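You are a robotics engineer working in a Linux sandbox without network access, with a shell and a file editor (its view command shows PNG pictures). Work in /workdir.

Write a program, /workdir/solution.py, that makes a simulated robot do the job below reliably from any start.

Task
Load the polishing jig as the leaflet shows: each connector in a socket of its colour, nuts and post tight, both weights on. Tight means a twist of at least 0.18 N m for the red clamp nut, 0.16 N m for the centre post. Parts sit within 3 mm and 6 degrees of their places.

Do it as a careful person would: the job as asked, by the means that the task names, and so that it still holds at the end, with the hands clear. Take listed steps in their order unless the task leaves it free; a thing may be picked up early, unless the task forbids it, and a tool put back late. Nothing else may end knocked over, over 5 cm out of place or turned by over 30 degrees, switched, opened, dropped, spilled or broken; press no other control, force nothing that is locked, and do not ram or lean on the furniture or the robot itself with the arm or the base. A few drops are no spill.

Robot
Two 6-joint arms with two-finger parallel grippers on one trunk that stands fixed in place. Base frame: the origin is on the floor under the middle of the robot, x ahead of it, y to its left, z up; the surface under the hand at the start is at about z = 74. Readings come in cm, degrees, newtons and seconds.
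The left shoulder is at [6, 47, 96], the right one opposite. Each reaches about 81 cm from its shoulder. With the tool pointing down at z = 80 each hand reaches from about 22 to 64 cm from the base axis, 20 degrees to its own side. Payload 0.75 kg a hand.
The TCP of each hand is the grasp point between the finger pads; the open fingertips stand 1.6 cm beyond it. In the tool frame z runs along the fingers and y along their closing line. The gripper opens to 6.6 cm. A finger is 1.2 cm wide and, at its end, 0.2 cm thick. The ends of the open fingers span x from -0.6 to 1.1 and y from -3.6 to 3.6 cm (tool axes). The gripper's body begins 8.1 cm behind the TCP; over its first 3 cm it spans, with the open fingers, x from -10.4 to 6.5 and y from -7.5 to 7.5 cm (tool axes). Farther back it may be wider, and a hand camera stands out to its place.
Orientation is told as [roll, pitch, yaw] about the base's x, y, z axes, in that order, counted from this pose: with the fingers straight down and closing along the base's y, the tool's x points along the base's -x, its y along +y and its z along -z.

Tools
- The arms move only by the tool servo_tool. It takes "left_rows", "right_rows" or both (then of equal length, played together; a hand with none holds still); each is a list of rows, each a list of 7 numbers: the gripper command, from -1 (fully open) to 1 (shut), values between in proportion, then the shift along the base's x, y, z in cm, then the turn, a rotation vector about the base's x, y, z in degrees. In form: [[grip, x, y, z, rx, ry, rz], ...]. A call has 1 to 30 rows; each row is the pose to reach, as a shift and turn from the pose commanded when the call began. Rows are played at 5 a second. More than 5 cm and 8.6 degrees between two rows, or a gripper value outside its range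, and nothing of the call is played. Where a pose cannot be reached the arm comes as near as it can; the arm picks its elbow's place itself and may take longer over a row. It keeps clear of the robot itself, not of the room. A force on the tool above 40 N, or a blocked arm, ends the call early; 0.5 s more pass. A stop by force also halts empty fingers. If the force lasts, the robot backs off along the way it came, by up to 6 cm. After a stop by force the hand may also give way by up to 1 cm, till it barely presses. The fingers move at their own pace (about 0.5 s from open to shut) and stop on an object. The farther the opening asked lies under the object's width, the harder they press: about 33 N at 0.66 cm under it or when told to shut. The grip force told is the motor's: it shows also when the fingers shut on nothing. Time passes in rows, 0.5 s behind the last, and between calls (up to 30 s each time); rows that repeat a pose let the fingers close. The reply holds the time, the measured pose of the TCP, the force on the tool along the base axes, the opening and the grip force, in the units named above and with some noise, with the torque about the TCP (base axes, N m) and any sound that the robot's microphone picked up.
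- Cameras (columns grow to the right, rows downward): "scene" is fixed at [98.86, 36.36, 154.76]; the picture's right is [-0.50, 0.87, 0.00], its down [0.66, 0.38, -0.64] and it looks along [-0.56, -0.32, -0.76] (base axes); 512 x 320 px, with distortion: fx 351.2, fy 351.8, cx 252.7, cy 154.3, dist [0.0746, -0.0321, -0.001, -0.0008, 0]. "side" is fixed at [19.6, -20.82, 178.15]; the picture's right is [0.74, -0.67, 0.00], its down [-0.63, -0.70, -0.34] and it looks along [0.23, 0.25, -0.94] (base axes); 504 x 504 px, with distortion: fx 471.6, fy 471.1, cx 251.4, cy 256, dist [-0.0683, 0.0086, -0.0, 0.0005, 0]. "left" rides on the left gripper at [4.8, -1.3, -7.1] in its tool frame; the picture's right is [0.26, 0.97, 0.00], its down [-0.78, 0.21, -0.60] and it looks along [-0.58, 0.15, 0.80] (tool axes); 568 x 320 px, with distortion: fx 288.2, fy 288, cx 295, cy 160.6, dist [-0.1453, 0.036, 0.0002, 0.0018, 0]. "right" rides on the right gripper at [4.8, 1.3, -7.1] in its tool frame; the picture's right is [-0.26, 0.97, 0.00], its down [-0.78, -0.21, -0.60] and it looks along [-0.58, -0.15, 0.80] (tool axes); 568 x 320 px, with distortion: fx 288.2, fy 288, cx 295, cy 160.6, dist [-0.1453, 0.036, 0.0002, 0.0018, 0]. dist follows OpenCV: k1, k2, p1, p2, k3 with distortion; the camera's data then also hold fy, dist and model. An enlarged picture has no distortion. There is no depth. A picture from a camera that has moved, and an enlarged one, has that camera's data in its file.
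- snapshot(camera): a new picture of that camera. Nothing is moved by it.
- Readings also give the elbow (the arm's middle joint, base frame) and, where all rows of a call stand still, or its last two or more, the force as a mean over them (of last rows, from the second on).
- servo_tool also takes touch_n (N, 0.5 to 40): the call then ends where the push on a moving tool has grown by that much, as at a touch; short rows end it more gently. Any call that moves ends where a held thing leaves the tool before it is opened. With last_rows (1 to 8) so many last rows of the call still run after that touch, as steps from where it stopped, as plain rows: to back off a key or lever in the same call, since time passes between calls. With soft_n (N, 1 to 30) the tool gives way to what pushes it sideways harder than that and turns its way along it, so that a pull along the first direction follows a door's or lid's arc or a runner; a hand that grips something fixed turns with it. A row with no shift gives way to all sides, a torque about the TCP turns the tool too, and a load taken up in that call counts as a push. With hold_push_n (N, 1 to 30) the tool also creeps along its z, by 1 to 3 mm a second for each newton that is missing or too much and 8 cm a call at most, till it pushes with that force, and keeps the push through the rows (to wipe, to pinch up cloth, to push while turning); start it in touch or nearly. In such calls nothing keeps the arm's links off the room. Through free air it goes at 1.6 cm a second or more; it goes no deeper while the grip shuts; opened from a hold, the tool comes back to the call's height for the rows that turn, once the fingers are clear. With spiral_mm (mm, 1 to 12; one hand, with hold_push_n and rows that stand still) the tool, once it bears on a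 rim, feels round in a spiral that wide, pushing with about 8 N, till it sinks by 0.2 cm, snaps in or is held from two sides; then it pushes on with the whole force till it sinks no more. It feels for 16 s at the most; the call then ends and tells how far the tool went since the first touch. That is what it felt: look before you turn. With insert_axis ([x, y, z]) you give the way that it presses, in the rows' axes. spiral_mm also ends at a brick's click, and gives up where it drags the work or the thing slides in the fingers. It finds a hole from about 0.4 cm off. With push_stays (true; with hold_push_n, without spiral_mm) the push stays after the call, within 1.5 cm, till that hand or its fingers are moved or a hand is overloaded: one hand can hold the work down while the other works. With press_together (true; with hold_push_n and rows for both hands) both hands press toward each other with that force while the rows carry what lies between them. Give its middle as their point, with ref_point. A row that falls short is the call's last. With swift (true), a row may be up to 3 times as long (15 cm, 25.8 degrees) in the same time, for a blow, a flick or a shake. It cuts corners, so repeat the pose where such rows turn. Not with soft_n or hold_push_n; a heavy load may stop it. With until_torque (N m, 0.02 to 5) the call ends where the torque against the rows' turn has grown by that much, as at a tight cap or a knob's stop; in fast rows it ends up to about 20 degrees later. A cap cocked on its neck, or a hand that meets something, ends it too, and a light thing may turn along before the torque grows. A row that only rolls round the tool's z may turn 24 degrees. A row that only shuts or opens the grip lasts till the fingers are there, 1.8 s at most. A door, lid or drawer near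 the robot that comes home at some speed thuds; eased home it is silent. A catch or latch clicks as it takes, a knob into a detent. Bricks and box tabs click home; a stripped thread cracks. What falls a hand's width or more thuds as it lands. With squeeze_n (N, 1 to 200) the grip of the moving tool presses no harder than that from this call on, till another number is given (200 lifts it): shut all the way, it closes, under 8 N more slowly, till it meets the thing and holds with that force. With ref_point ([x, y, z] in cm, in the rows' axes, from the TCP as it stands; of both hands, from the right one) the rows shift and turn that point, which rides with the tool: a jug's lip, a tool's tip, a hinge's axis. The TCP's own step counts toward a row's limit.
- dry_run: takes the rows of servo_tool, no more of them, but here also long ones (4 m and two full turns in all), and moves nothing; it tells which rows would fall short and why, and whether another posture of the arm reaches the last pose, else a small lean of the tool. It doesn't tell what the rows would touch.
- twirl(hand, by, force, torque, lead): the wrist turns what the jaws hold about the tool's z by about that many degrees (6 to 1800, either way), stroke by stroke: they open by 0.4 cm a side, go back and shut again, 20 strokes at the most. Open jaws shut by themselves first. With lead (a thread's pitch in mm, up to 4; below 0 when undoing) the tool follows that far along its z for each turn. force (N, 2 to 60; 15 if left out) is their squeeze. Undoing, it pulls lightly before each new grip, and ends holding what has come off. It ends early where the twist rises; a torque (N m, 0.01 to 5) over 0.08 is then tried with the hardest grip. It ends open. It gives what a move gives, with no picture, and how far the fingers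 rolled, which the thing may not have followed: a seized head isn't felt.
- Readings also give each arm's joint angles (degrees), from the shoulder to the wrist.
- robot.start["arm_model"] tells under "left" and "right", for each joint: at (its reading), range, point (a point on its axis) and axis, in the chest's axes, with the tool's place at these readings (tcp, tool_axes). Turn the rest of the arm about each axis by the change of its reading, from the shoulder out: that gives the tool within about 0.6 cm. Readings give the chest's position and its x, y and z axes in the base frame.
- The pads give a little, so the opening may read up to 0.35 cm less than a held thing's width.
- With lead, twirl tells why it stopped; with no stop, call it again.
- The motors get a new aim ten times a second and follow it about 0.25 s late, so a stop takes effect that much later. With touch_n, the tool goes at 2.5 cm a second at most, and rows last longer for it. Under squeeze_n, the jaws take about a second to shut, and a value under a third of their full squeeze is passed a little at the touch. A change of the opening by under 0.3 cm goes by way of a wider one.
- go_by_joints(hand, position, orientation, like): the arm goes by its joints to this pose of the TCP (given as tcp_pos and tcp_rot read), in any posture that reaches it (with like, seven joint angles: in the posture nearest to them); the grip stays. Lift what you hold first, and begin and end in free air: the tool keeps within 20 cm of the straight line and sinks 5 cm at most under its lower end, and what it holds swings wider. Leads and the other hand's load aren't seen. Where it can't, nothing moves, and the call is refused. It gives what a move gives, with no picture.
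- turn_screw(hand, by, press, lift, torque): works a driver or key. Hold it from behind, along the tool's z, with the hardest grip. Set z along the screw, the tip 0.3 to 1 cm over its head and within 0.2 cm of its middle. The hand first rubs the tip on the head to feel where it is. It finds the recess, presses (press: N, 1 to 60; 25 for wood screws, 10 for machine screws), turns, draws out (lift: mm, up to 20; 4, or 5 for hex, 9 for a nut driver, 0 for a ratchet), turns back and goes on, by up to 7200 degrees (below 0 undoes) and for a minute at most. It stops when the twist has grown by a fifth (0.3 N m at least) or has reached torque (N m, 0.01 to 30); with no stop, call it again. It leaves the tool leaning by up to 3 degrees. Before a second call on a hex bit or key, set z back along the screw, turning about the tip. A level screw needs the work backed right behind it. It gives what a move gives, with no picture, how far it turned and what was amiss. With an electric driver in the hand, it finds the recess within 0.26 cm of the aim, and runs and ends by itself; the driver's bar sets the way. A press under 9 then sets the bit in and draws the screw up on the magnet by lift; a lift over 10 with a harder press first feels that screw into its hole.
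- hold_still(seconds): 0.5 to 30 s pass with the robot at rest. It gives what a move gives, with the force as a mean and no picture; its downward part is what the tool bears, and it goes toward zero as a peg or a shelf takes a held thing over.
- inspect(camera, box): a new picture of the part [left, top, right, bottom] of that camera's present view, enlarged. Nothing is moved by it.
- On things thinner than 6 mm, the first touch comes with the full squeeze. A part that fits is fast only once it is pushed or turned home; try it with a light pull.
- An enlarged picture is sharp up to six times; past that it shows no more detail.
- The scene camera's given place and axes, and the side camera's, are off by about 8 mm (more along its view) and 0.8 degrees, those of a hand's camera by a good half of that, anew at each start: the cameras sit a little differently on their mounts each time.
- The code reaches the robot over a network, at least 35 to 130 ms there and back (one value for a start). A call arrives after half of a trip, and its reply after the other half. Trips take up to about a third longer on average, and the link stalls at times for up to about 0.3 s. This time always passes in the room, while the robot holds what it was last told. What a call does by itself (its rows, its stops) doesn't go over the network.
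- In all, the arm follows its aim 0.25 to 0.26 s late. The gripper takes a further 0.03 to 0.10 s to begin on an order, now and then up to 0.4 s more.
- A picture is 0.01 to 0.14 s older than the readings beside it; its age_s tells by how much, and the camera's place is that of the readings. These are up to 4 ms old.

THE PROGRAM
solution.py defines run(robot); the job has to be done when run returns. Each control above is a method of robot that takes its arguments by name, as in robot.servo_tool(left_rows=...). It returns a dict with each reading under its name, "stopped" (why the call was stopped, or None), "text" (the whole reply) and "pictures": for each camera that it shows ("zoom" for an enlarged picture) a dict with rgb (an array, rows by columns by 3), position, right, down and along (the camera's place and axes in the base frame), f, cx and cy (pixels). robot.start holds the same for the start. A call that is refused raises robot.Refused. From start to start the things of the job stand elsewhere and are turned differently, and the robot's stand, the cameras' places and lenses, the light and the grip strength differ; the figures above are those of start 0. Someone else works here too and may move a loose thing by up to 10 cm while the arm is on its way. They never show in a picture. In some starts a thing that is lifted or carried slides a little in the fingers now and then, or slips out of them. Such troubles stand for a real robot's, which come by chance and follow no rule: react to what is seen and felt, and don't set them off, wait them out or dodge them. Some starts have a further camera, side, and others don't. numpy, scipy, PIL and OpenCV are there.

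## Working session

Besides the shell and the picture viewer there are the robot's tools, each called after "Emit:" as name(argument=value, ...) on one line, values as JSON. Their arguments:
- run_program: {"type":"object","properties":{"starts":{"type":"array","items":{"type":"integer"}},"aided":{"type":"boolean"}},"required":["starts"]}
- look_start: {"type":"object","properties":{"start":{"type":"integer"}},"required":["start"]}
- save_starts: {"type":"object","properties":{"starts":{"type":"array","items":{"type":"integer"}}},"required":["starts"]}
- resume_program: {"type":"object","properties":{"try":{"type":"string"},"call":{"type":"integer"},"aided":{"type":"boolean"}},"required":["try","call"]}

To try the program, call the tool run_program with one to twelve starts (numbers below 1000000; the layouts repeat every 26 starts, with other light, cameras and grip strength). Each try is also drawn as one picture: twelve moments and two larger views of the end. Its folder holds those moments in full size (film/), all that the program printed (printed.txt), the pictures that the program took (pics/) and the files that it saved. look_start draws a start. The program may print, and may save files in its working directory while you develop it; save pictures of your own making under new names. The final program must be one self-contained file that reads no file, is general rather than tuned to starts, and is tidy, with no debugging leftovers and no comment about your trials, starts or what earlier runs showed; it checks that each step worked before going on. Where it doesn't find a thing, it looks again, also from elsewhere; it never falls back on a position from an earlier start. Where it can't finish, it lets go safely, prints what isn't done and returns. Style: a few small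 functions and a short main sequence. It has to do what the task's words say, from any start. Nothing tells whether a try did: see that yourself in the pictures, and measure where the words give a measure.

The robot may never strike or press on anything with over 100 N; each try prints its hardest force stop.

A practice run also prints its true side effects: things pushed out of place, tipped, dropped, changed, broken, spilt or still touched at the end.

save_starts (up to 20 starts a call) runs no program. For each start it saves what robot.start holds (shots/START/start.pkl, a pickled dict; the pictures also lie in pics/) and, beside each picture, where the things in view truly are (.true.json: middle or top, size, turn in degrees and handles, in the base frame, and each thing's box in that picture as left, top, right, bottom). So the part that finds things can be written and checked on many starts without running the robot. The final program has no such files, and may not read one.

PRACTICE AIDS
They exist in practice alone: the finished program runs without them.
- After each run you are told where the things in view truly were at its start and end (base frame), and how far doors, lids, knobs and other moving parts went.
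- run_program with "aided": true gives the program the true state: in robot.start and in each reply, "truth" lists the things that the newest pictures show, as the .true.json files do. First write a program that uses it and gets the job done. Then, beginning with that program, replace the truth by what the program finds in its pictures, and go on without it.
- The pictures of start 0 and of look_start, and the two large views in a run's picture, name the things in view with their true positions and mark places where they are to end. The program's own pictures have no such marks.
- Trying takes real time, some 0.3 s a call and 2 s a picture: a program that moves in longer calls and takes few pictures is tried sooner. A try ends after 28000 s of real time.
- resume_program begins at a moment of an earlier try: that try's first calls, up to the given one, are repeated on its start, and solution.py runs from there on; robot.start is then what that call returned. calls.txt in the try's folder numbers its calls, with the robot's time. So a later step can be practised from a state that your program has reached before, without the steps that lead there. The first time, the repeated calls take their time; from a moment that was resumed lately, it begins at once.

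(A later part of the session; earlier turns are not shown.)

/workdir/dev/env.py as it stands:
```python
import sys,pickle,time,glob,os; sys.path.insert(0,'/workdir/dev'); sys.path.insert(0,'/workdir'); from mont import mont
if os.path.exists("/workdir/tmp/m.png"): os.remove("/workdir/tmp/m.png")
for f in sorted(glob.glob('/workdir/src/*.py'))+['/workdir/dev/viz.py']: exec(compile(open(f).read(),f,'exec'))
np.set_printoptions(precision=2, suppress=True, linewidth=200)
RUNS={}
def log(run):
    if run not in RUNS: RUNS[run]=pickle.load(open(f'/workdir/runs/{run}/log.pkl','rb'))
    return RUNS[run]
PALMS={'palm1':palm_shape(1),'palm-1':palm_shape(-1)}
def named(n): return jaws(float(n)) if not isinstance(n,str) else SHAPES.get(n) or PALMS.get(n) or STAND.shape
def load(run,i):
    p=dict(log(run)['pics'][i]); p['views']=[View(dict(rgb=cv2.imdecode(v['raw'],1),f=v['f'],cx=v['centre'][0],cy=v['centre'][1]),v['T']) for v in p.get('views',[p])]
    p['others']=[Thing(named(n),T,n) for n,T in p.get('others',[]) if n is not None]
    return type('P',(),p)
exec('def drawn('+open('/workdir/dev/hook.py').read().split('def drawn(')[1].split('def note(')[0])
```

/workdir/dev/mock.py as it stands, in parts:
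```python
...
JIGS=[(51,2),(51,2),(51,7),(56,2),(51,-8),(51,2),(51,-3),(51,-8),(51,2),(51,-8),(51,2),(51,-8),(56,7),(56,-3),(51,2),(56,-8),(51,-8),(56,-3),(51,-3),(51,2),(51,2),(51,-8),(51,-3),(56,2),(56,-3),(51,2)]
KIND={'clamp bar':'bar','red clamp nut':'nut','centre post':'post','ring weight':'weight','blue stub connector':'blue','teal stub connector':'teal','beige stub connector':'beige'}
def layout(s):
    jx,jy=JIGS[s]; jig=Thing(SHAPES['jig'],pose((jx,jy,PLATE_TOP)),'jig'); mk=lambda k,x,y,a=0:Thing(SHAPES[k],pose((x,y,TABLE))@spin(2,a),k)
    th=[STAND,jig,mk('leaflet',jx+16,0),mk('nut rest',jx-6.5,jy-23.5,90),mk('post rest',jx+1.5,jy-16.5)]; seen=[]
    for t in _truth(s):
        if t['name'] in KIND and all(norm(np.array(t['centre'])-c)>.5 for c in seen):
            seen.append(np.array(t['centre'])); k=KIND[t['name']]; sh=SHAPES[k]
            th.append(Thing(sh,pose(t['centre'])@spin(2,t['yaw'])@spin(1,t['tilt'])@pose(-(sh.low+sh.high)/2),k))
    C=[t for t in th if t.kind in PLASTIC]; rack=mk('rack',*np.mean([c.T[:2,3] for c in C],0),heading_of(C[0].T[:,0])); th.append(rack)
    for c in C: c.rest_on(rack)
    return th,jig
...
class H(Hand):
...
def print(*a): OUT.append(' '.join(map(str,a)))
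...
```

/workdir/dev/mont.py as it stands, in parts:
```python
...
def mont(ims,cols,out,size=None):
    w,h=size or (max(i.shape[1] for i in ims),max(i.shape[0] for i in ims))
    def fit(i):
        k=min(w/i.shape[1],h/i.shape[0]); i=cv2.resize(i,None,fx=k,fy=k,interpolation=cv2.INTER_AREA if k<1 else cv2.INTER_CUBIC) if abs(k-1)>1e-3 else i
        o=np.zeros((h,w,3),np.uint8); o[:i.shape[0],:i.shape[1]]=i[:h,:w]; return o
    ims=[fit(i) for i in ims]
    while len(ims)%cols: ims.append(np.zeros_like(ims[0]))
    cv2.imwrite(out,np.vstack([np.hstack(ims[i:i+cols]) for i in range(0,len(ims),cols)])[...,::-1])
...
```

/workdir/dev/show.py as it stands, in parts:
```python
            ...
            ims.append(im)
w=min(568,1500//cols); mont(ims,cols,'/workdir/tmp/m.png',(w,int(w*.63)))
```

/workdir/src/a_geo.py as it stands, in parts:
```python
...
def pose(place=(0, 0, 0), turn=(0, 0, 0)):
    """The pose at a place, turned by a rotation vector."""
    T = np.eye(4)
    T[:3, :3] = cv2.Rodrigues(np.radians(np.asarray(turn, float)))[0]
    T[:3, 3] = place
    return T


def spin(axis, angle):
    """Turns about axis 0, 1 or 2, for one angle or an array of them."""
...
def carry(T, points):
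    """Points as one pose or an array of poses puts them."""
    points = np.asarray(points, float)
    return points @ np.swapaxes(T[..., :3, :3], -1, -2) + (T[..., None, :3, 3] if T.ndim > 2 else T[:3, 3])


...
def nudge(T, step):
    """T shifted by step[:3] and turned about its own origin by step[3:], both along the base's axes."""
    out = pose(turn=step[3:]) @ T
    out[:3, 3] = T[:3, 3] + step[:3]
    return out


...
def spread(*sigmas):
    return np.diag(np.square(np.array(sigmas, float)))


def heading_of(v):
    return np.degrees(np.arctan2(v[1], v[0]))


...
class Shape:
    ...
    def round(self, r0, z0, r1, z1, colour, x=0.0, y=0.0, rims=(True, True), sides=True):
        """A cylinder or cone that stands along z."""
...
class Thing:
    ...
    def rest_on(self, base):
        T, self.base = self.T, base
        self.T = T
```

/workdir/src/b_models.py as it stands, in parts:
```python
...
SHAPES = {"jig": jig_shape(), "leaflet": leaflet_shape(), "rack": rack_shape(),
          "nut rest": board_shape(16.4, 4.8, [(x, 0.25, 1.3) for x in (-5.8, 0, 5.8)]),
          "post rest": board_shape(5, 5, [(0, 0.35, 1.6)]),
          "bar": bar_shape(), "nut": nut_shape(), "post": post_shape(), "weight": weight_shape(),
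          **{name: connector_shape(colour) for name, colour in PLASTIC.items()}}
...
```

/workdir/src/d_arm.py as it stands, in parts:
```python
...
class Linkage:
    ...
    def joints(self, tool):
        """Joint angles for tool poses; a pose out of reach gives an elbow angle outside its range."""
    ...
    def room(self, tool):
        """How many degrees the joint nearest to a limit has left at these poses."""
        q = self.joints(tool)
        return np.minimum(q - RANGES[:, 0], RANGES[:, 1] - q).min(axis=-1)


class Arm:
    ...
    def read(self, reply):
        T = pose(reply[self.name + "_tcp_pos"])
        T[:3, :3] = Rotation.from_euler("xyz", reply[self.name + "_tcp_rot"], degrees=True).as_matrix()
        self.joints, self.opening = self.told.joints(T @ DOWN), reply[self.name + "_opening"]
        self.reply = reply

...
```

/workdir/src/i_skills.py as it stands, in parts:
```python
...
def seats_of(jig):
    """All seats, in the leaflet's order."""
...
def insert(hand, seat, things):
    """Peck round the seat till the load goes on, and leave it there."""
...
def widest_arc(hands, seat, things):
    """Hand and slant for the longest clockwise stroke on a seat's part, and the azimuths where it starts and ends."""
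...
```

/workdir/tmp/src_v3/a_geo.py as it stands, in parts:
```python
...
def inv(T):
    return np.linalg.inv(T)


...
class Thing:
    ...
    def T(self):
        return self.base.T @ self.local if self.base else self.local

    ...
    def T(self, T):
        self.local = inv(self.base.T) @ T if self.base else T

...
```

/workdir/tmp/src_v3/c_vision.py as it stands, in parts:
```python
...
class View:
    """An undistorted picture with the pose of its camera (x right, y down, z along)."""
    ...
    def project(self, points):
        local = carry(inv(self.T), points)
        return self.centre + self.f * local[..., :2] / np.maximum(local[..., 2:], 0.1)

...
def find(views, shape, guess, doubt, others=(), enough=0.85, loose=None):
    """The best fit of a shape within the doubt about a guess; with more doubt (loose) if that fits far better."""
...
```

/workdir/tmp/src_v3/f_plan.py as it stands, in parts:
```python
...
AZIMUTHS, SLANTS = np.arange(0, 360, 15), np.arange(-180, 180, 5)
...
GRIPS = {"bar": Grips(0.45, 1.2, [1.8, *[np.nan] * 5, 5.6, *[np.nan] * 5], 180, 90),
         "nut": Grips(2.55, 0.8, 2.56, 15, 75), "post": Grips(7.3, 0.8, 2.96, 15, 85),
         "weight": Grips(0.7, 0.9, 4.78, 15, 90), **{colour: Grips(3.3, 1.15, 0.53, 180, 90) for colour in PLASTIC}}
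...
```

```bash
cd /workdir; cat tmp/m0.txt tmp/m1.txt; ls /tmp/bash_jobs.1000/c5f9f727ea69/; cat /tmp/bash_jobs.1000/c5f9f727ea69/stderr
```

```text
0 (51, 2) bl:L35/1+4 bl:L25/1+1 be:L15/0+1 be:L20/0+1 te:L25/0+1 te:L30/0+2 ba:L40/1+3 ba:L25/1+2 ba:L25/1+1 nu:R40/1+2 ~L90 nu:R35/1+2 ~L135 nu:R40/3+1 ~R120 po:R35/1+2 ~L120 we:R30/0+1 we:R30/1+2 cpu 53
2 (51, 7) bl:L20/0+2 bl:L20/0+1 be:L10/0+1 be:L5/0+1 te:L15/0+0 te:L20/0+1 ba:L30/1+2 ba:L20/1+1 ba:L30/2+1 nu:L25/1+1 ~L135 nu:R45/1+3 ~L135 nu:R145/2+2> nu:L35/1+1 ~L135 po:L15/0+1 ~L135 we:L20/0+0 we:R45/2+3 cpu 101
4 (51, -8) bl:R45/3+2 bl:L40/3+4 be:L35/1+3 be:L35/1+2 te:L40/1+2 te:L15/0+0> te:R10/0+0 ba:R25/0+2 ba:R20/1+1 ba:R25/3+2 nu:R25/0+1 ~R135 nu:R20/0+0 ~R135 nu:R20/1+0 ~R135 po:R20/1+1 ~R135 we:R15/0+0 we:R25/1+2 cpu 72
6 (51, -3) bl:L15/0+0> bl:R25/0+1 bl:L35/1+3 be:L25/1+2 be:L25/1+1 te:L35/1+1 te:L20/1+0> te:R15/0+1 ba:R40/1+2 ba:L25/1+2 ba:L40/1+2 nu:R35/1+1 ~R105 nu:R30/1+1 ~L120 nu:R20/1+1 ~R135 po:R30/1+1 ~R120 we:R25/0+1 we:R20/0+2 cpu 71
8 (51, 2) bl:L35/1+4 bl:L30/1+1 be:L20/0+2 be:L20/1+1 te:L25/0+1 te:L30/1+2 ba:L40/1+3 ba:L20/0+2 ba:L35s/3+1 nu:R40/1+2 ~L90 nu:R35/1+2 ~L135 nu:R25/0+1 ~R120 po:R30/0+2 ~L120 we:R35/1+1 we:R35/1+2 cpu 48
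10 (51, 2) bl:L35/1+4 bl:L30/1+1 be:L15/0+1 be:L20/0+1 te:L25/0+1 te:L30/0+2 ba:L40/1+3 ba:R35/1+2 ba:L30s/2+1 nu:L35/1+1 ~L90 nu:R40/1+1 ~L135 nu:R25/0+1 ~R120 po:R35/1+2 ~L120 we:R30/1+1 we:R35/5+2 cpu 55
12 (56, 7) bl:L45/1+4 bl:L25/1+2 be:L15/0+2 be:L20/0+1 te:L25/0+1 te:L30/0+2 ba:L40/2+3 ba:L25/0+2 ba:L35s/3+1 nu:L35/1+2 ~L105 nu:L45/3+2 ~L135 nu:R45/1+3 ~L105 po:R30/1+0> po:L30/1+1 ~L120 we:L25/0+1 we:R45/2+5 cpu 47
14 (51, 2) bl:L35/1+4 bl:L25/1+1 be:L15/0+1 be:L20/0+1 te:L25/0+1 te:L30/0+2 ba:L40s/3+3 ba:R45ss/7+2 Trouble with the bar on the teal connectors: no way to reach it. nu:R40/1+2 ~L90 nu:R40/1+1 ~L135 nu:R25/1+1 ~R120 po:R35/1+2 ~L120 we:L25/0+1 we:R35/1+2 cpu 64
16 (51, -8) ! nu:R40/5+1> bl:R45/3+2 bl:L50/3+3 be:L35/1+3 be:L35/1+2 te:L40/1+2 te:L15/0+0> te:R10/0+0 ba:R35/2+2 ba:L35/2+3 ba:L40s/5+2> ba:R15/1+1 nu:R25/0+1 ~R135 nu:R20/0+0 ~R135 nu:R10/0+0 ~R135 po:R30/1+1 ~R135 we:R15/0+0 we:R20/0+2 cpu 84
18 (51, -3) bl:L10/0+0> bl:R35/2+1 bl:L35/1+2 be:L25/0+2 be:L30/1+2 te:L25/0+2 te:L35/1+5 ba:R35/2+3 ba:R20/2+1 ba:L30/1+4 nu:R35/1+1 ~R105 nu:R25/0+1 ~L120 nu:R15/0+1 ~R135 po:R25/0+1 ~R120 we:R25/0+1 we:R35/2+2 cpu 76
1 (51, 2) bl:L35/1+4 bl:L25/1+1 be:L15/0+1 be:L15/0+1 te:L25/0+1 te:L30/0+2 ba:L40/1+3 ba:L25s/3+2 ba:L35ss/4+1> ba:L20/0+3 nu:R40/1+2 ~L90 nu:R35/1+2 ~L135 nu:R40/4+2 ~R105 po:L25/0+1 ~L120 we:R30/0+1 we:R35/1+2 cpu 70
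3 (56, 2) bl:L5/0+0> bl:R50/1+3 bl:L40/1+3 be:L30/0+2 be:L25/0+1 te:L30/0+1 te:L40/1+4 ba:L50/5+9 ba:L25/2+2 ba:L35/1+2 nu:L45/1+3 ~L75 [limit-3 screw] [limit-3 screw] nu:R45/1+3 ~L120 nu:R35/2+2 ~R90 po:R45/1+2 ~L90 we:R40/1+1 we:R40/1+3 cpu 54
5 (51, 2) bl:L35/1+4 bl:L25/1+1 be:L15/0+1 be:L15/0+1 te:L25/0+1 te:L30/0+2 ba:L45/2+3 ba:L20/0+2 ba:R40ss/5+1> ba:R20/1+2 nu:R40/1+2 ~L90 nu:R35/1+2 ~L135 Trouble with the nut at the teal connectors: no way to reach it. po:L25/0+1 ~L120 we:R30/0+1 we:R30/1+2 cpu 57
7 (51, -8) ! we:R25/2+0> bl:L5/0+0> bl:R20/0+1 bl:L10/0+0> bl:R20/0+2 be:L35/1+3 be:L35/1+2 te:L40/1+2 te:L5/0+0> te:R10/0+0 ba:R25/1+1 ba:L30/1+1> ba:R20/0+1 ba:L50/4+4 nu:R25/0+1 ~R135 nu:R20/0+0 ~R135 nu:R5/0+0 ~R135 po:R15/0+1 ~R135 we:R15/0+0 we:R15/1+2 cpu 93
9 (51, -8) bl:R35/1+1 bl:R40/3+3 be:R30/1+1 be:L35/1+2 te:L40/1+2 te:R45/3+2 ba:R30/1+1 ba:L35/3+3 ba:L15/0+0> ba:R15/0+1 nu:R25/0+1 ~R135 nu:R20/1+0 ~R135 nu:L50/2+3 ~R135 po:R40/2+2 ~R135 we:R15/0+0 we:R20/0+2 cpu 59
11 (51, -8) ! po:L30/1+0> ! nu:R40/6+1> bl:R45/3+1 bl:L40/3+4 be:L35/1+3 be:L35/1+2 te:L40/1+2 te:L10/0+0> te:R10/1+0 ba:R30/1+1 ba:L35/2+3 ba:L35/3+2> ba:R15s/3+1 nu:R25/0+1 ~R135 nu:R20/0+0 ~R135 nu:L50/3+3 ~R135 po:R15/0+1 ~R135 we:R15/0+0 we:R30/1+2 cpu 74
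13 (56, -3) bl:L10/0+0> bl:R40/1+2 bl:L40/4+5 be:L40/1+3 be:L35/1+2 te:L40/1+2 te:L55/2+5 ba:R45/3+6 ba:L35/2+3 ba:L45/1+3 nu:R45/1+2 ~R75 nu:R35/1+1 ~L90 nu:R30/1+1 ~R135 po:R35/1+1 ~R105 we:R30/0+1 we:R35/3+2 cpu 46
15 (56, -8) bl:L10/0+0> bl:R30/0+1 bl:L15/0+0> bl:R40/1+3 be:L50/3+4 be:L40/2+3 te:L50/1+5 te:L15/0+0> te:R15/0+1 ba:R35/2+3 ba:R25/1+1 Trouble with the bar on the teal connectors: no way to reach it. nu:R35/1+1 ~R105 nu:R35/2+1 ~R120 nu:L40/3+1> nu:R20/0+1 ~R135 po:R25/0+1 ~R135 we:R25/0+1 we:R30/2+2 cpu 61
17 (56, -3) bl:L10/0+0> bl:R35/1+2 bl:L45/6+3 be:L35/1+3 be:L35/1+2 te:L40/1+2 te:L15/0+0> te:R35/1+2 ba:L15/0+1> ba:R45/3+6 ba:L35/2+3 ba:L40s/3+7 nu:R45/1+2 ~R75 nu:R35/2+2 ~L90 nu:R-140/2+3> nu:L45/2+4 ~R135 po:R35/1+1 ~R105 we:R30/0+1 we:R35/1+2 cpu 84
19 (51, 2) bl:L45/1+4 bl:L30/1+1 be:L15/0+1 be:L20/0+1 te:L25/0+1 te:L30/1+2 ba:L40/1+3 ba:L15/0+2 ba:L25/1+1 nu:R40/1+2 ~L90 nu:R35/1+2 ~L135 nu:R45/3+2 ~R120 po:R35/1+2 ~L120 we:R30/1+1 we:L30/2+2 cpu 53
pid
stderr
stdout
waiter
```

```bash
cd /workdir; cat ranges.py; cat dev/mont.py dev/viz.py dev/plot.py; ls shots/5 shots/5/pics; python3 ranges.py | sed -n '1,200p' | cut -c1-420 | grep -E '^(5|14|15|3) '
```

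```text
import json,glob,numpy as np
def truth(s):
    T={}
    for f in glob.glob(f'shots/{s}/pics/*.true.json'):
        for t in json.load(open(f))['things']:
            T[(t['name'],tuple(t['centre']))]=t
    return list(T.values())
if __name__=='__main__':
  for s in range(26):
    T=truth(s)
    o=f'{s:2d} n={len(T)} '
    for n,k in [('connector rack','rack'),('clamp bar','bar'),('red clamp nut','nut'),('centre post','post'),('ring weight','w')]:
        o+=k+' '+' '.join(f"({t['centre'][0]:.0f},{t['centre'][1]:.0f}"+(f",{t['yaw']:.0f}" if k in('rack',) else '')+(f" z{t['foot_top_z'][0]}" if k=='post' else '')+")" for t in T if t['name']==n)+' '
    print(o, set(t['name'] for t in T)-{'connector rack','clamp bar','red clamp nut','centre post','ring weight','blue stub connector','teal stub connector','beige stub connector'}, set(t['tilt'] for t in T))
  print(set((t['name'],tuple(t['size']),tuple(t['foot_top_z'])) for s in range(26) for t in truth(s)))
import sys,pickle,cv2,numpy as np
def mont(ims,cols,out,size=None):
    w,h=size or (max(i.shape[1] for i in ims),max(i.shape[0] for i in ims))
    def fit(i):
        k=min(w/i.shape[1],h/i.shape[0]); i=cv2.resize(i,None,fx=k,fy=k,interpolation=cv2.INTER_AREA if k<1 else cv2.INTER_CUBIC) if abs(k-1)>1e-3 else i
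        o=np.zeros((h,w,3),np.uint8); o[:i.shape[0],:i.shape[1]]=i[:h,:w]; return o
    ims=[fit(i) for i in ims]
    while len(ims)%cols: ims.append(np.zeros_like(ims[0]))
    cv2.imwrite(out,np.vstack([np.hstack(ims[i:i+cols]) for i in range(0,len(ims),cols)])[...,::-1])
if __name__=='__main__':
    d=pickle.load(open(sys.argv[1]+'/log.pkl','rb'))
    idx=eval(sys.argv[2]); g=float(sys.argv[4]) if len(sys.argv)>4 else 1
    ims=[(255*(d['pics'][i]['rgb']/255.)**g).astype(np.uint8) for i in idx]
    mont(ims,int(sys.argv[3]),'tmp/m.png')
def draw(view,fits,g=.7,k=1):
    im=(255*view.rgb**g).astype(np.uint8); im=cv2.resize(im,None,fx=k,fy=k,interpolation=cv2.INTER_CUBIC)
    for f in fits:
        if not hasattr(f,'edges'): continue
        for u,ok in zip(view.project(carry(f.T,f.edges.points)),f.found):
            cv2.circle(im,tuple((((u+.5)*k-.5)*16).round().astype(int).tolist()),12,(255,255,0) if ok else (255,0,255),-1,cv2.LINE_AA,4)
    cv2.putText(im,' '.join(f'{f.score:.2f}/{f.count}' for f in fits),(4,14),0,.45,(255,255,255),1)
    return im
import numpy as np, cv2
COL=[(200,0,0),(0,0,220),(0,150,0),(0,140,220),(160,0,160),(120,120,0),(0,0,0),(128,128,128)]
def panel(series,w=600,h=260,title='',line=True):
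    im=np.full((h,w,3),255,np.uint8)
    S=[(np.arange(len(s)),np.asarray(s,float)) if not isinstance(s,tuple) else (np.asarray(s[0],float),np.asarray(s[1],float)) for s in series]
    x0=min(np.nanmin(s[0]) for s in S); x1=max(np.nanmax(s[0]) for s in S)+1e-9; y0=min(np.nanmin(s[1]) for s in S); y1=max(np.nanmax(s[1]) for s in S)+1e-9
    X=lambda x:(55+(x-x0)/(x1-x0)*(w-65)); Y=lambda y:(h-20-(y-y0)/(y1-y0)*(h-35))
    def ticks(a,b):
        st=10**np.floor(np.log10((b-a)/3)); st*=5 if (b-a)/st>20 else 2 if (b-a)/st>8 else 1
        return np.arange(np.ceil(a/st)*st,b,st)
    for y in ticks(y0,y1): cv2.line(im,(55,int(Y(y))),(w,int(Y(y))),(220,)*3); cv2.putText(im,f'{y:.4g}' if abs(y)>1e-9 else '0',(2,int(Y(y))+4),0,0.4,(0,0,0))
    for x in ticks(x0,x1): cv2.line(im,(int(X(x)),0),(int(X(x)),h-20),(220,)*3); cv2.putText(im,f'{x:.4g}' if abs(x)>1e-9 else '0',(int(X(x))-8,h-5),0,0.4,(0,0,0))
    for (x,y),c in zip(S,COL*5):
        ok=np.isfinite(y); P=np.c_[X(x[ok]),Y(y[ok])].round().astype(np.int32)
        if line: cv2.polylines(im,[P],False,c,1,cv2.LINE_AA)
        for p in P: cv2.circle(im,tuple(map(int,p)),2,c,-1)
    cv2.putText(im,title,(60,12),0,0.45,(0,0,0)); return im
def save(ps,cols=2,out='tmp/p.png'):
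    ps=list(ps)
    while len(ps)%cols: ps.append(np.full_like(ps[0],255))
    cv2.imwrite(out,np.vstack([np.hstack(ps[i:i+cols]) for i in range(0,len(ps),cols)]))
shots/5:
pics
start.pkl

shots/5/pics:
000_left.json
000_left.png
000_left.true.json
000_right.json
000_right.png
000_right.true.json
000_scene.json
000_scene.png
000_scene.true.json
000_side.json
000_side.png
000_side.true.json
14 n=16 rack  bar (60,33) (63,6) (63,-11) nut (45,-9) (57,-10) (38,-21) post (62,-17 z74.0) w (32,-27) (32,4)  {'nut board'} {0}
15 n=16 rack  bar (44,2) (43,-8) (67,-8) nut (62,5) (36,-17) (75,-50) post (60,-36 z74.0) w (67,-20) (50,-48)  {'jig plate'} {0}
```

```bash
cd /workdir; cat > tmp/top.py <<'E'
import sys
sys.argv=[sys.argv[0]]+sys.argv[1:]
src=open('/workdir/dev/mock.py').read().split("if __name__")[0]; exec(src)
ims=[]
for s in eval(sys.argv[1]):
    TH,jig=layout(s); k=7; im=np.full((75*k,130*k,3),255,np.uint8)
    P=lambda p:np.c_[(65-p[:,1])*k,(90-p[:,0])*k].astype(np.int32)
    for t in TH:
        sk=carry(t.T,t.shape.skin); h=cv2.convexHull(P(sk))
        cv2.polylines(im,[h],True,{'nut':(255,0,0),'bar':(0,0,0),'weight':(200,150,0),'post':(255,0,255)}.get(t.kind,(120,120,120)),1,cv2.LINE_AA)
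        if t.kind in('nut','bar','weight','post'): cv2.putText(im,f'{t.T[0,3]:.0f},{t.T[1,3]:.0f}',tuple(P(t.T[None,:3,3])[0].tolist()),0,.35,(0,0,255))
    cv2.putText(im,str(s),(4,20),0,.7,(0,0,0)); ims.append(im)
mont(ims,2,'/workdir/tmp/m.png')
E
python3 tmp/top.py '[5,14,15,3]'; cat tmp/m0.txt tmp/m1.txt | awk '$1>=20'
```

```text
(no output)
```

View /workdir/tmp/m.png

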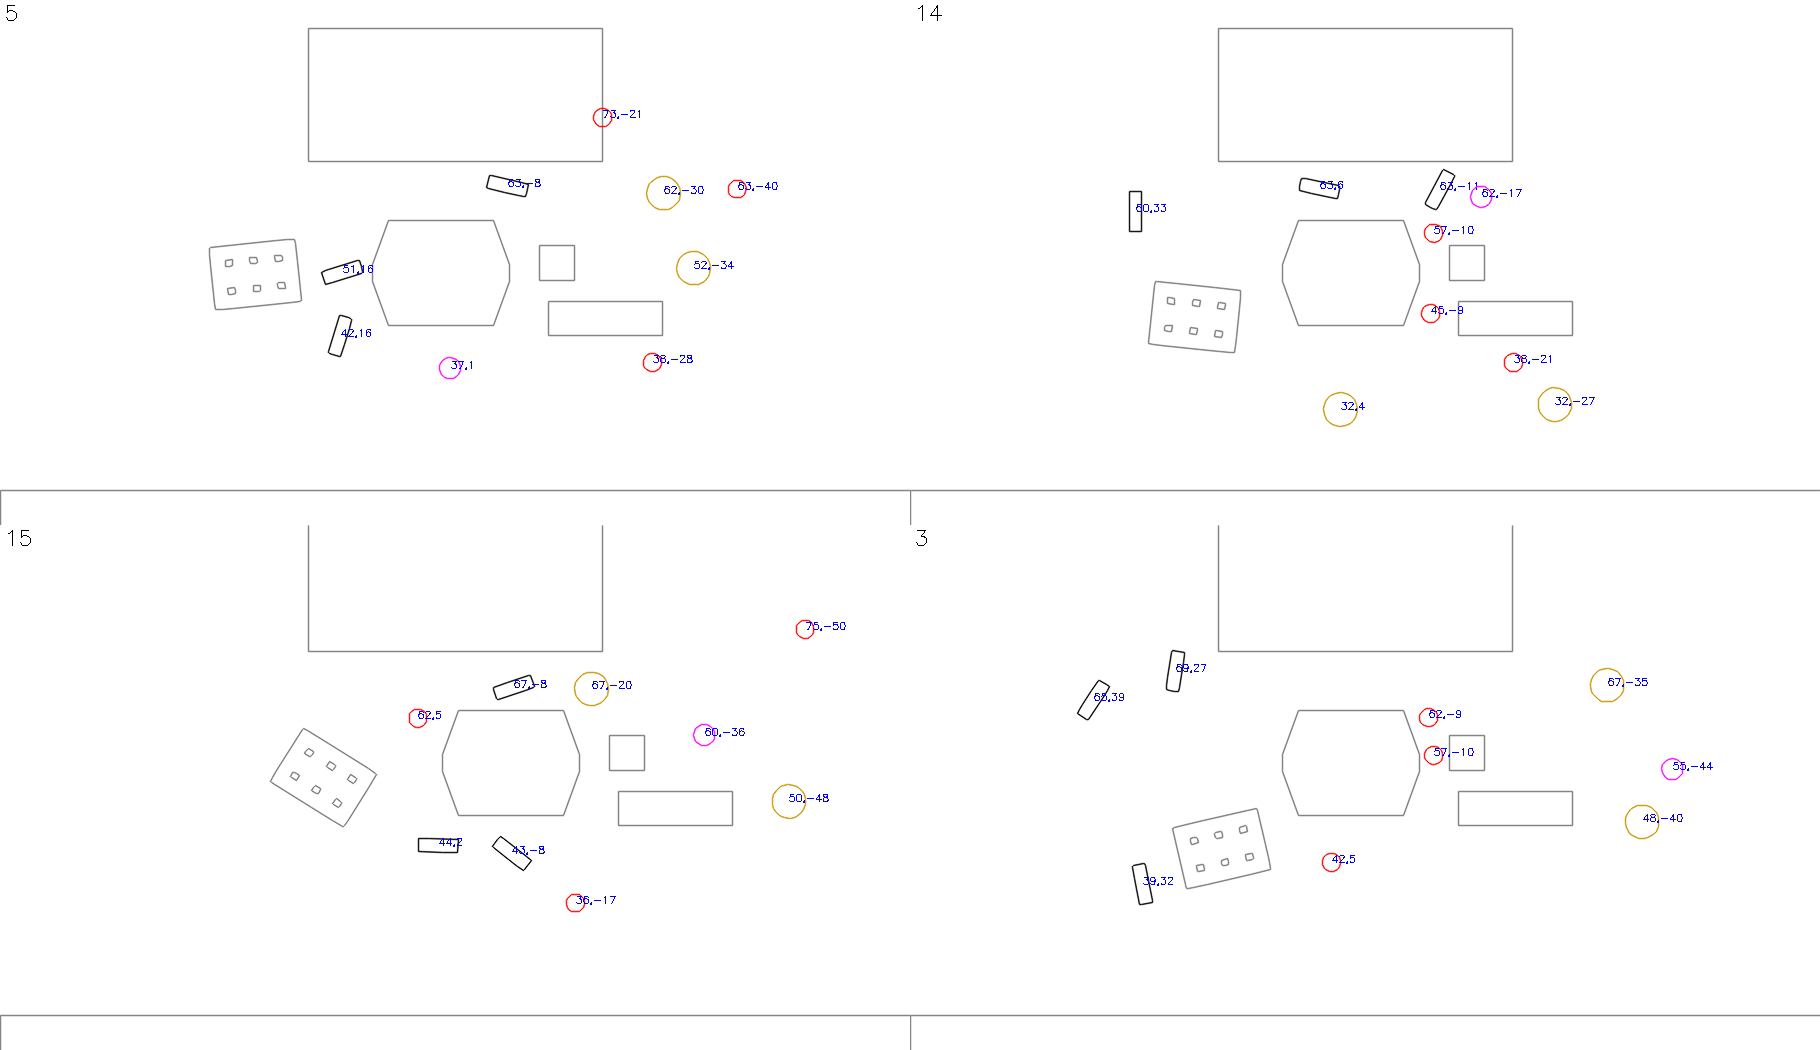

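```bash
cd /workdir; python3 - <<'E'
import sys; sys.path.insert(0,'dev'); from mont import mont
import cv2,glob,os
ims=[]
for s in (5,14,15):
    for c in ('scene','side'):
        f=f'shots/{s}/pics/000_{c}.png'
        if os.path.exists(f): ims.append(cv2.imread(f)[...,::-1])
mont(ims,2,'tmp/m.png',(800,560))
E
cat tmp/m0.txt tmp/m1.txt | awk '$1>=20'
```

```text
20 (51, 2) bl:L45/1+4 bl:L30/1+1 be:L20/0+1 be:L25/1+1 te:L25/0+1 te:L30/1+2 ba:L40/1+3 ba:L20/0+2 ba:L25/1+1 nu:R40/1+2 ~L90 nu:R35/1+2 ~L135 nu:R25/0+1 ~R120 po:R35/1+1 ~L120 we:R30/0+1 we:R30/1+2 cpu 48
21 (51, -8) bl:R25/1+1 bl:R20/1+2 be:R20/1+1 be:R30/2+1 te:R30/1+1 te:R25/1+1 ba:L5/0+1> ba:R20/1+2 ba:L35/2+3 ba:L50ss/6+4 nu:R25/0+1 ~R135 nu:R20/0+0 ~R135 nu:R20/0+0 ~R135 po:R15/0+1 ~R135 we:R15/0+0 we:R20/0+2 cpu 69
```

View /workdir/tmp/m.png

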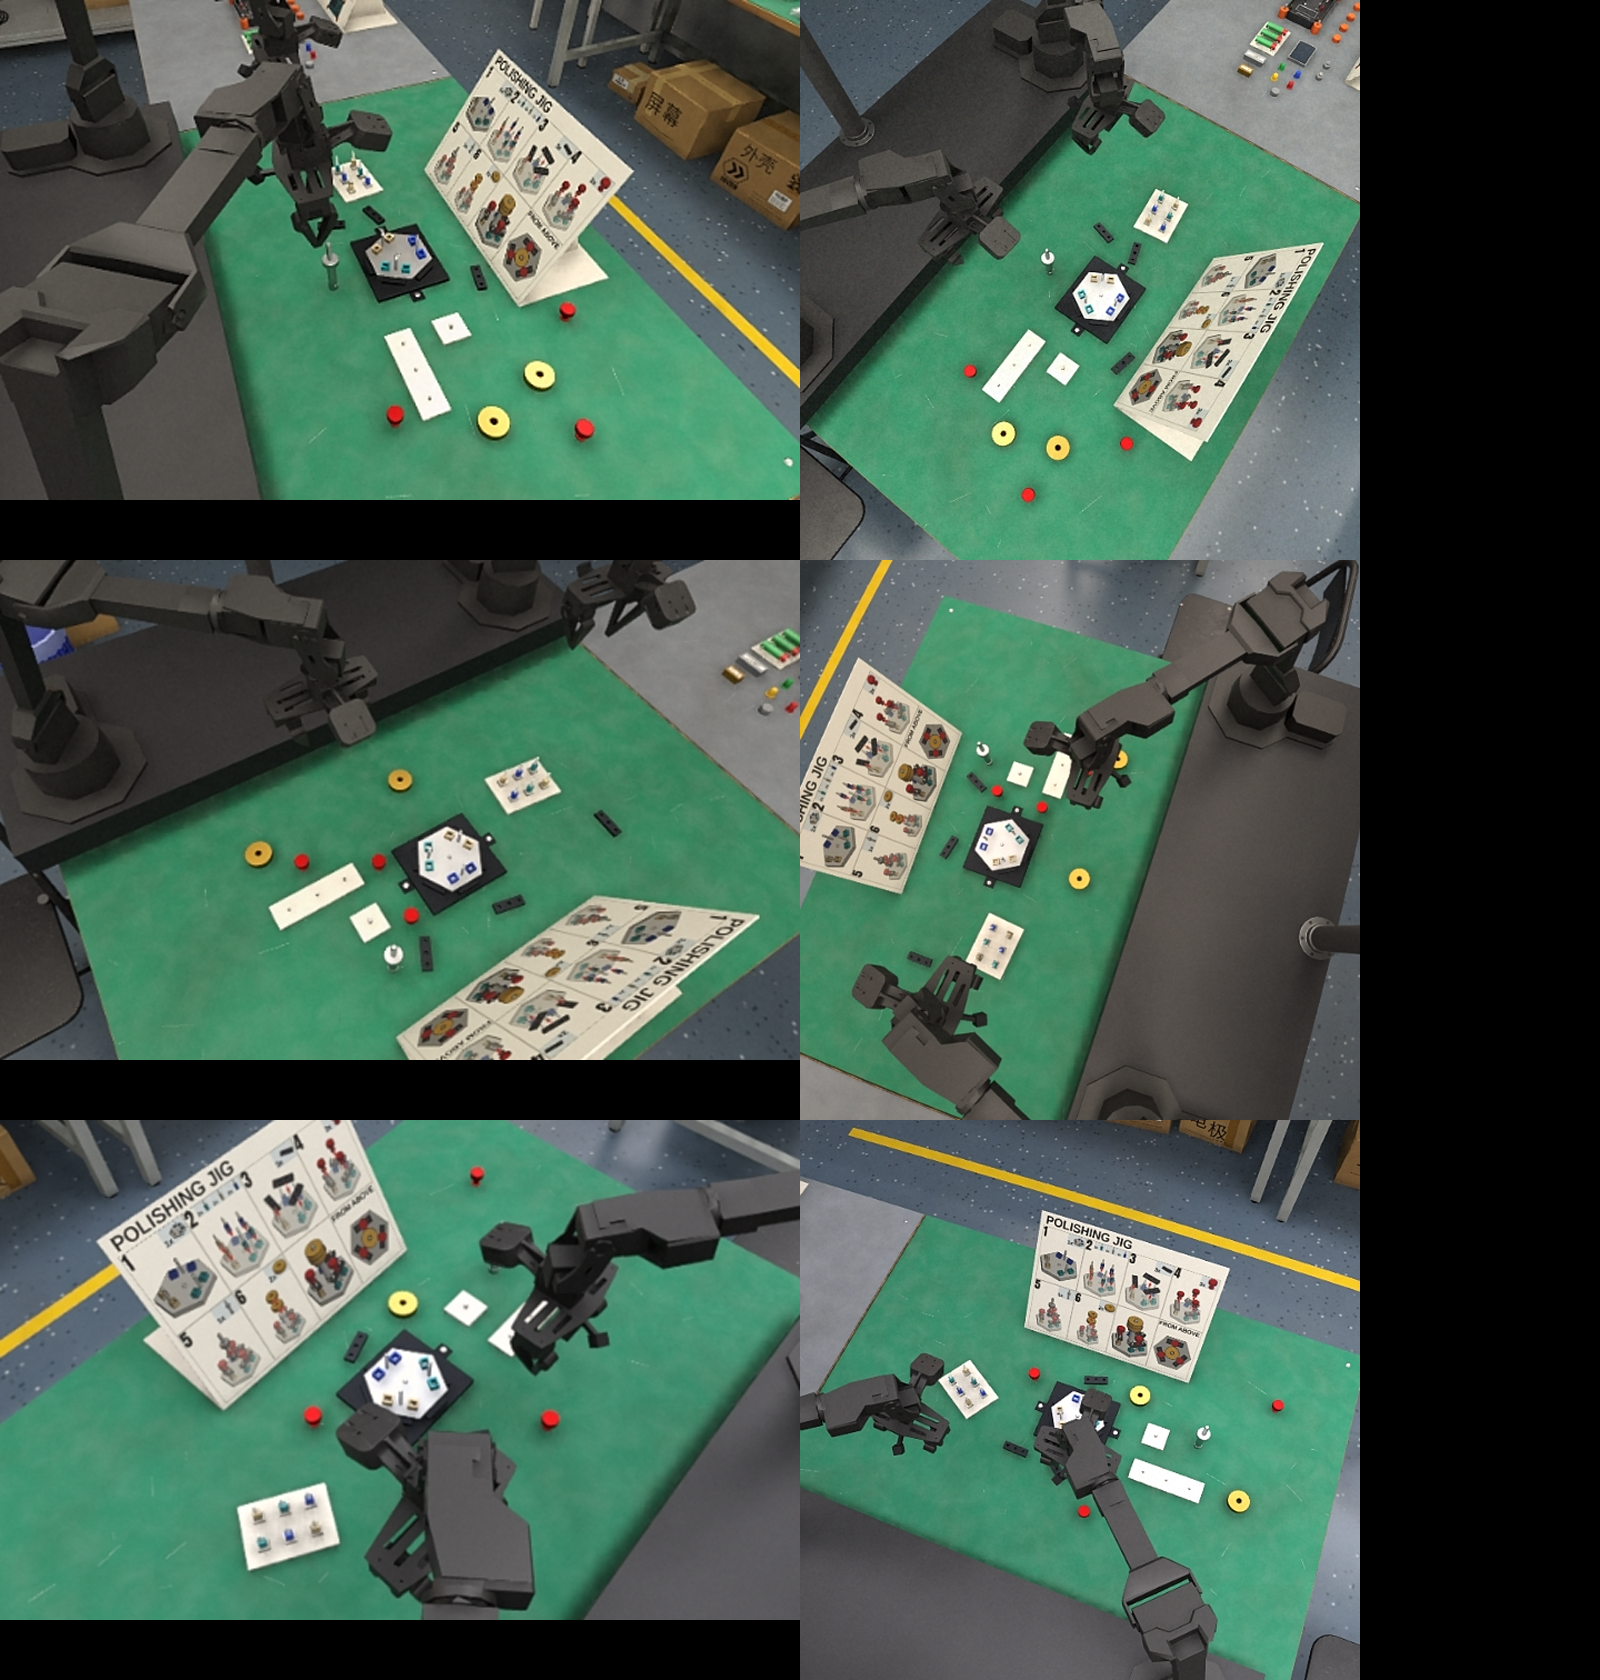

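```bash
cd /workdir; cat > tmp/t8.py <<'E'
exec(open('/workdir/dev/env.py').read())
for f in sorted(glob.glob('runs/*/state_survey.pkl')):
    try: d=pickle.load(open(f,'rb'))
    except Exception as e: print(f,e); continue
    th={k:T for k,T,b in d['things']}
    if 'leaflet' in th: print(f.split('/')[1],'jig',th['jig'][:2,3],round(heading_of(th['jig'][:,0])),*[(k,(inv(th['jig'])@th[k])[:2,3],round(heading_of((inv(th['jig'])@th[k])[:,0]))) for k in('leaflet','nut rest','post rest') if k in th])
E
python3 tmp/t8.py; ls runs | tail -40 | tr '\n' ' '
```

```text
025_start0 jig [49.97  1.64] 0 ('leaflet', array([18.08,  4.29]), 2) ('nut rest', array([ -6.33, -24.12]), 90) ('post rest', array([  2.24, -17.11]), 89)
025_start17 jig [54.42 -4.88] -2 ('leaflet', array([18.45, -0.19]), 1) ('nut rest', array([ -6.15, -21.66]), 84) ('post rest', array([  1.29, -17.98]), 90)
026_start0 jig [50.    1.59] 0 ('leaflet', array([18.09,  4.29]), 2) ('nut rest', array([ -6.31, -24.06]), 90) ('post rest', array([  1.45, -18.15]), -180)
026_start1 jig [50.29  1.54] 0 ('leaflet', array([17.22, -0.55]), -2) ('nut rest', array([ -6.28, -24.  ]), 90) ('post rest', array([  2.29, -17.13]), 89)
026_start3 jig [56.88  3.08] 1 ('leaflet', array([15.21, -8.08]), 8) ('nut rest', array([ -6.43, -24.02]), 90) ('post rest', array([  1.35, -16.9 ]), -180)
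027_start0 jig [49.96  1.68] 0 ('leaflet', array([18.14,  4.27]), 2) ('nut rest', array([ -6.46, -23.84]), 90) ('post rest', array([  1.73, -16.08]), 90)
027_start1 jig [50.27  1.56] -1 ('leaflet', array([17.28, -0.55]), -2) ('nut rest', array([ -6.38, -23.86]), 90) ('post rest', array([  1.84, -18.11]), -180)
027_start3 jig [56.91  3.09] 1 ('leaflet', array([15.23, -8.07]), 8) ('nut rest', array([ -6.55, -23.85]), 90) ('post rest', array([  1.52, -17.06]), -180)
027_start5 jig [50.48  1.99] 0 ('leaflet', array([16.01,  2.88]), -1) ('nut rest', array([ -6.3, -23.9]), 90) ('post rest', array([  1.62, -16.93]), 0)
027_start8 jig [50.18  1.  ] -1 ('leaflet', array([18.51, -0.59]), 4) ('nut rest', array([ -6.46, -23.85]), 90) ('post rest', array([  1.68, -16.13]), 90)
002_start1 004_start0 005_start0 006_start0 007_start0 008_start0 009_start0 010_start0 011_start0 011_start4 012_start0 012_start4 013_start0 013_start4 014_start0 015_start0 016_start0 017_start0 018_start0 018_start10 018_start20 018_start25 019_start0 020_start0 021_start0 022_start0 023_start0 024_start0 025_start0 025_start17 026_start0 026_start1 026_start3 027_start0 027_start1 027_start3 027_start5 027_start8 027_start9 
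```

```bash
cd /workdir; cat > tmp/t9.py <<'E'
exec(open('/workdir/dev/mock.py').read().split("OUT=[]")[0])
res={}; ims=[]
for s in range(26):
    st=pickle.load(open(f'shots/{s}/start.pkl','rb')); TH,jig=layout(s); out=[]
    for c in ('scene','side'):
        if c not in st['pictures']: continue
        p=st['pictures'][c]; K=np.array([[p['f'],0,p['cx']],[0,p.get('fy',p['f']),p['cy']],[0,0,1]]); K2=K.copy(); K2[1,1]=K[0,0]
        v=View(dict(p,rgb=cv2.undistort(p['rgb'],K,np.array(p['dist'],float),None,K2)))
        # correct the camera with the true boxes of small things
        tr=json.load(open(f'shots/{s}/pics/000_{c}.true.json'))['things'] if (json:=__import__('json')) else 0
        P=np.array([t['centre'] for t in tr]); B=np.array([t['box'] for t in tr],float); U=cv2.undistortPoints(((B[:,:2]+B[:,2:])/2)[:,None],K,np.array(p['dist'],float),P=K2)[:,0]
        from scipy.optimize import least_squares
        T0=v.T
        def r(x): v.T=nudge(T0,x); return np.r_[(v.project(P)-U).ravel(),x/.7]
        v.T=nudge(T0,least_squares(r,np.zeros(6),loss='soft_l1').x)
        best=None
        for dy in (-9,-6,-3,0,3,6,9):
            f=find([v],SHAPES['leaflet'],jig.T@pose((17,dy,-2.2)),spread(1.3,2,.01,.01,.01,5),enough=1)
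            if best is None or f.score*f.count**.5>best.score*best.count**.5: best=f
        out.append((best.score*best.count**.5,best.T[0,3],best.T[1,3],heading_of(best.T[:,0]),best.score,best.count))
    print(s,JIGS[s],*[np.round(o[1:],1) for o in out],flush=True); res[s]=tuple(np.round(max(out)[1:4],1).tolist())
print(res)
E
OMP_NUM_THREADS=1 timeout 550 python3 tmp/t9.py; cat tmp/m0.txt tmp/m1.txt | awk '$1>=22'
```

```text
0 (51, 2) [ 68.8   6.2   2.6   0.8 227. ] [ 69.2   6.4   1.9   0.9 259. ]Traceback (most recent call last):
  File "/workdir/tmp/t9.py", line 11, in <module>
    P=np.array([t['centre'] for t in tr]); B=np.array([t['box'] for t in tr],float); U=cv2.undistortPoints(((B[:,:2]+B[:,2:])/2)[:,None],K,np.array(p['dist'],float),P=K2)[:,0]
                                                       ~^^^^^^^
KeyError: 'box'
```

```bash
cd /workdir; sed -i "s/        P=np.array(\[t\['centre'\]/        tr=[t for t in tr if 'box' in t]\n        P=np.array([t['centre']/" tmp/t9.py; OMP_NUM_THREADS=1 timeout 550 python3 tmp/t9.py; cat tmp/m0.txt tmp/m1.txt | awk '$1>=22'
```

```text
0 (51, 2) [ 68.8   6.2   2.6   0.8 227. ] [ 69.2   6.4   1.9   0.9 259. ]
1 (51, 2) [ 68.6   1.8  -1.8   0.7 259. ] [ 68.5   1.6  -1.8   1.  253. ]
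2 (51, 7) [ 66.8   1.2  -0.2   0.9 182. ] [ 67.3   3.   -1.1   1.  259. ]
3 (56, 2) [ 71.2  -5.5   8.7   0.9 259. ] [ 71.3  -5.8   8.8   1.  259. ]
4 (51, -8) [ 65.7   1.6  -1.4   0.9 259. ] [ 65.    1.   -1.9   1.  208. ]
5 (51, 2) [ 67.1   5.   -0.5   0.9 259. ] [ 66.8   4.8  -0.5   0.9 259. ]
6 (51, -3) [ 70.7  -2.8   0.1   0.8 259. ] [ 70.6  -2.8   0.1   0.9 259. ]
7 (51, -8) [ 71.2   1.6   0.6   0.8 259. ] [ 70.5   2.   -0.    0.8 232. ]
8 (51, 2) [ 69.2   0.8   4.6   1.  258. ] [ 69.6   1.7   4.2   1.  258. ]
9 (51, -8) [ 69.9  -7.2  -2.6   0.7 259. ] [ 69.7  -7.4  -3.    1.  259. ]
10 (51, 2) [ 69.5   7.6  -2.3   1.  258. ] [ 70.2   8.4  -2.7   1.  234. ]
11 (51, -8) [ 69.8  -5.3  -0.5   0.8 259. ] [ 69.5  -5.2  -0.7   1.  259. ]
12 (56, 7) [ 74.4   2.8   2.8   0.9 248. ] [ 74.5   4.4   2.1   1.  259. ]
13 (56, -3) [ 73.8 -15.9   2.3   0.9 259. ] [ 73.5 -16.2   2.5   0.8 229. ]
14 (51, 2) [ 70.3  -0.4   2.1   0.9 204. ] [ 70.8  -0.7   2.    1.  239. ]
15 (56, -8) [ 74.6  -8.2  -0.1   1.  242. ] [ 74.3  -7.8   0.    1.  259. ]
16 (51, -8) [ 67.   -2.7   1.    1.  258. ] [ 67.3  -2.3   0.9   0.9 259. ]
17 (56, -3) [ 74.6  -4.5   2.    0.9 259. ] [ 74.4  -3.1   1.3   0.8 236. ]
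18 (51, -3) [ 69.3  -2.6   0.4   0.8 257. ] [ 69.5  -2.6  -0.1   0.9 259. ]
19 (51, 2) [ 70.1   1.4  -2.1   0.7 259. ] [ 70.1   1.2  -2.2   1.  259. ]
20 (51, 2) [ 69.2   4.3   0.2   0.8 259. ] [ 68.8   3.8   0.2   1.  259. ]
21 (51, -8) [ 67.3 -14.2  -8.8   1.  259. ] [ 66.5 -13.5  -8.6   1.  251. ]
22 (51, -3) [ 67.4   2.2  -1.1   0.9 258. ] [ 68.1   2.4  -1.1   1.  259. ]
23 (56, 2) [ 72.    7.    1.5   1.  259. ] [ 72.2   6.6   1.1   1.  251. ]
24 (56, -3) [ 75.5  -4.5   1.4   1.  259. ] [ 75.5  -4.8   1.6   1.  254. ]
25 (51, 2) [ 69.8   3.1   1.4   1.  259. ] [ 69.4   2.4   1.5   0.9 259. ]
{0: (69.2, 6.4, 1.9), 1: (68.5, 1.6, -1.8), 2: (67.3, 3.0, -1.1), 3: (71.3, -5.8, 8.8), 4: (65.7, 1.6, -1.4), 5: (67.1, 5.0, -0.5), 6: (70.6, -2.8, 0.1), 7: (71.2, 1.6, 0.6), 8: (69.6, 1.7, 4.2), 9: (69.7, -7.4, -3.0), 10: (69.5, 7.6, -2.3), 11: (69.5, -5.2, -0.7), 12: (74.5, 4.4, 2.1), 13: (73.8, -15.9, 2.3), 14: (70.8, -0.7, 2.0), 15: (74.3, -7.8, 0.0), 16: (67.0, -2.7, 1.0), 17: (74.6, -4.5, 2.0), 18: (69.5, -2.6, -0.1), 19: (70.1, 1.2, -2.2), 20: (68.8, 3.8, 0.2), 21: (67.3, -14.2, -8.8), 22: (68.1, 2.4, -1.1), 23: (72.2, 6.6, 1.1), 24: (75.5, -4.5, 1.4), 25: (69.8, 3.1, 1.4)}
22 (51, -3) bl:L5/0+0> bl:R30/1+1 bl:L30/1+3 be:L30/1+2 be:L25/1+1 te:L30/0+1 te:L45/1+4 ba:L10/0+0> ba:R35/1+3 ba:L25/1+2 ba:L40ss/4+2 nu:R35/1+1 ~R105 nu:R30/0+1 ~L120 nu:R25/1+1 ~R135 po:R35/2+1 ~R120 we:R25/0+1 we:R30/1+2 cpu 60
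23 (56, 2) bl:L5/0+0> bl:R50/2+2 bl:L35/1+2 be:L25/1+3 be:L25/0+1 te:L30/0+1 te:L40/1+4 ba:L50/4+9 ba:L25/2+2 ba:L35s/3+2 nu:L45/1+3 ~L75 [limit-3 screw] [limit-3 screw] nu:R45/1+3 ~L120 Trouble with the nut at the teal connectors: no way to reach it. po:R45/1+2 ~L90 we:R40/1+1 we:R40/2+3 cpu 47
```

```bash
cd /workdir; python3 - <<'E'
import sys; sys.path.insert(0,'dev'); from ed import *
print(open('dev/ed.py').read())
s=open('dev/mock.py').read()
s=s.replace("def layout(s):","LEAF={0: (69.2, 6.4, 1.9), 1: (68.5, 1.6, -1.8), 2: (67.3, 3.0, -1.1), 3: (71.3, -5.8, 8.8), 4: (65.7, 1.6, -1.4), 5: (67.1, 5.0, -0.5), 6: (70.6, -2.8, 0.1), 7: (71.2, 1.6, 0.6), 8: (69.6, 1.7, 4.2), 9: (69.7, -7.4, -3.0), 10: (69.5, 7.6, -2.3), 11: (69.5, -5.2, -0.7), 12: (74.5, 4.4, 2.1), 13: (73.8, -15.9, 2.3), 14: (70.8, -0.7, 2.0), 15: (74.3, -7.8, 0.0), 16: (67.0, -2.7, 1.0), 17: (74.6, -4.5, 2.0), 18: (69.5, -2.6, -0.1), 19: (70.1, 1.2, -2.2), 20: (68.8, 3.8, 0.2), 21: (67.3, -14.2, -8.8), 22: (68.1, 2.4, -1.1), 23: (72.2, 6.6, 1.1), 24: (75.5, -4.5, 1.4), 25: (69.8, 3.1, 1.4)}\ndef layout(s):").replace("mk('leaflet',jx+16,0)","mk('leaflet',*LEAF[s])")
open('dev/mock.py','w').write(s)
E
cat tmp/m0.txt tmp/m1.txt | awk '$1>=24'
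cat > tmp/t10.py <<'E'
exec(open('/workdir/dev/mock.py').read().split("if __name__")[0]); print=_p
TH,jig=layout(3); hands=[H(-1),H(1)]; SE=seats_of(jig)
for s in SE[:10]:
    p=next(t for t in TH if t.kind==s.kind and t.base is not jig); p.rest_on(jig); p.T=s.T; s.part=p
seat=SE[9]; h,sl,a,b=widest_arc(hands,seat,TH); print(h.name,SLANTS[sl],a,b)
for az in range(a,b-1,-5):
    T=pose(seat.T[:3,3])@spin(2,az)@GRIPS['nut'].poses[0,sl]; print(az,h.true.joints(T),h.true.room(T))
E
python3 tmp/t10.py
```

```text
def sub(f,a,b,n=1):
    s=open(f).read(); assert s.count(a)>=1,(f,a); open(f,'w').write(s.replace(a,b,n))
def between(f,a,b,new):
    s=open(f).read(); i=s.index(a); j=s.index(b,i) if b else len(s); open(f,'w').write(s[:i]+new+s[j:])

L -45 180 105
180 [  49.18   67.41   33.28  -41.3    54.17 -113.48] 1.8855348389202646
175 [  48.3    63.49   41.19  -41.22   47.39 -115.65] 5.806436048559739
170 [  47.32   60.69   46.84  -40.34   41.48 -119.21] 8.60708416975777
165 [  46.25   58.57   51.13  -38.44   36.15 -124.12] 10.73441830737265
160 [  45.09   56.94   54.4   -35.17   31.37 -130.65] 12.360993756482614
155 [  43.85   55.73   56.84  -29.98   27.21 -139.26] 13.570959280524377
150 [  42.56   54.89   58.54  -22.33   23.88 -150.46] 10.878860925803384
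145 [  41.23   54.4    59.53  -12.     21.68 -164.41] 3.590681713017318
140 [ 39.89  54.24  59.85   0.23  20.91 179.71] -11.708117005426828
135 [ 38.54  54.41  59.5   12.41  21.73 163.87] 4.134376268038295
130 [ 37.21  54.91  58.49  22.65  23.98 150.01] 10.981051175283437
125 [ 35.92  55.77  56.77  30.21  27.35 138.91] 13.534108184198303
120 [ 34.69  56.99  54.3   35.31  31.53 130.38] 12.310117147436351
115 [ 33.53  58.63  50.99  38.53  36.34 123.92] 10.667327203111334
110 [ 32.46  60.78  46.66  40.38  41.68 119.06] 8.519584812473099
105 [ 31.48  63.61  40.95  41.24  47.62 115.54] 5.689262637716496
```

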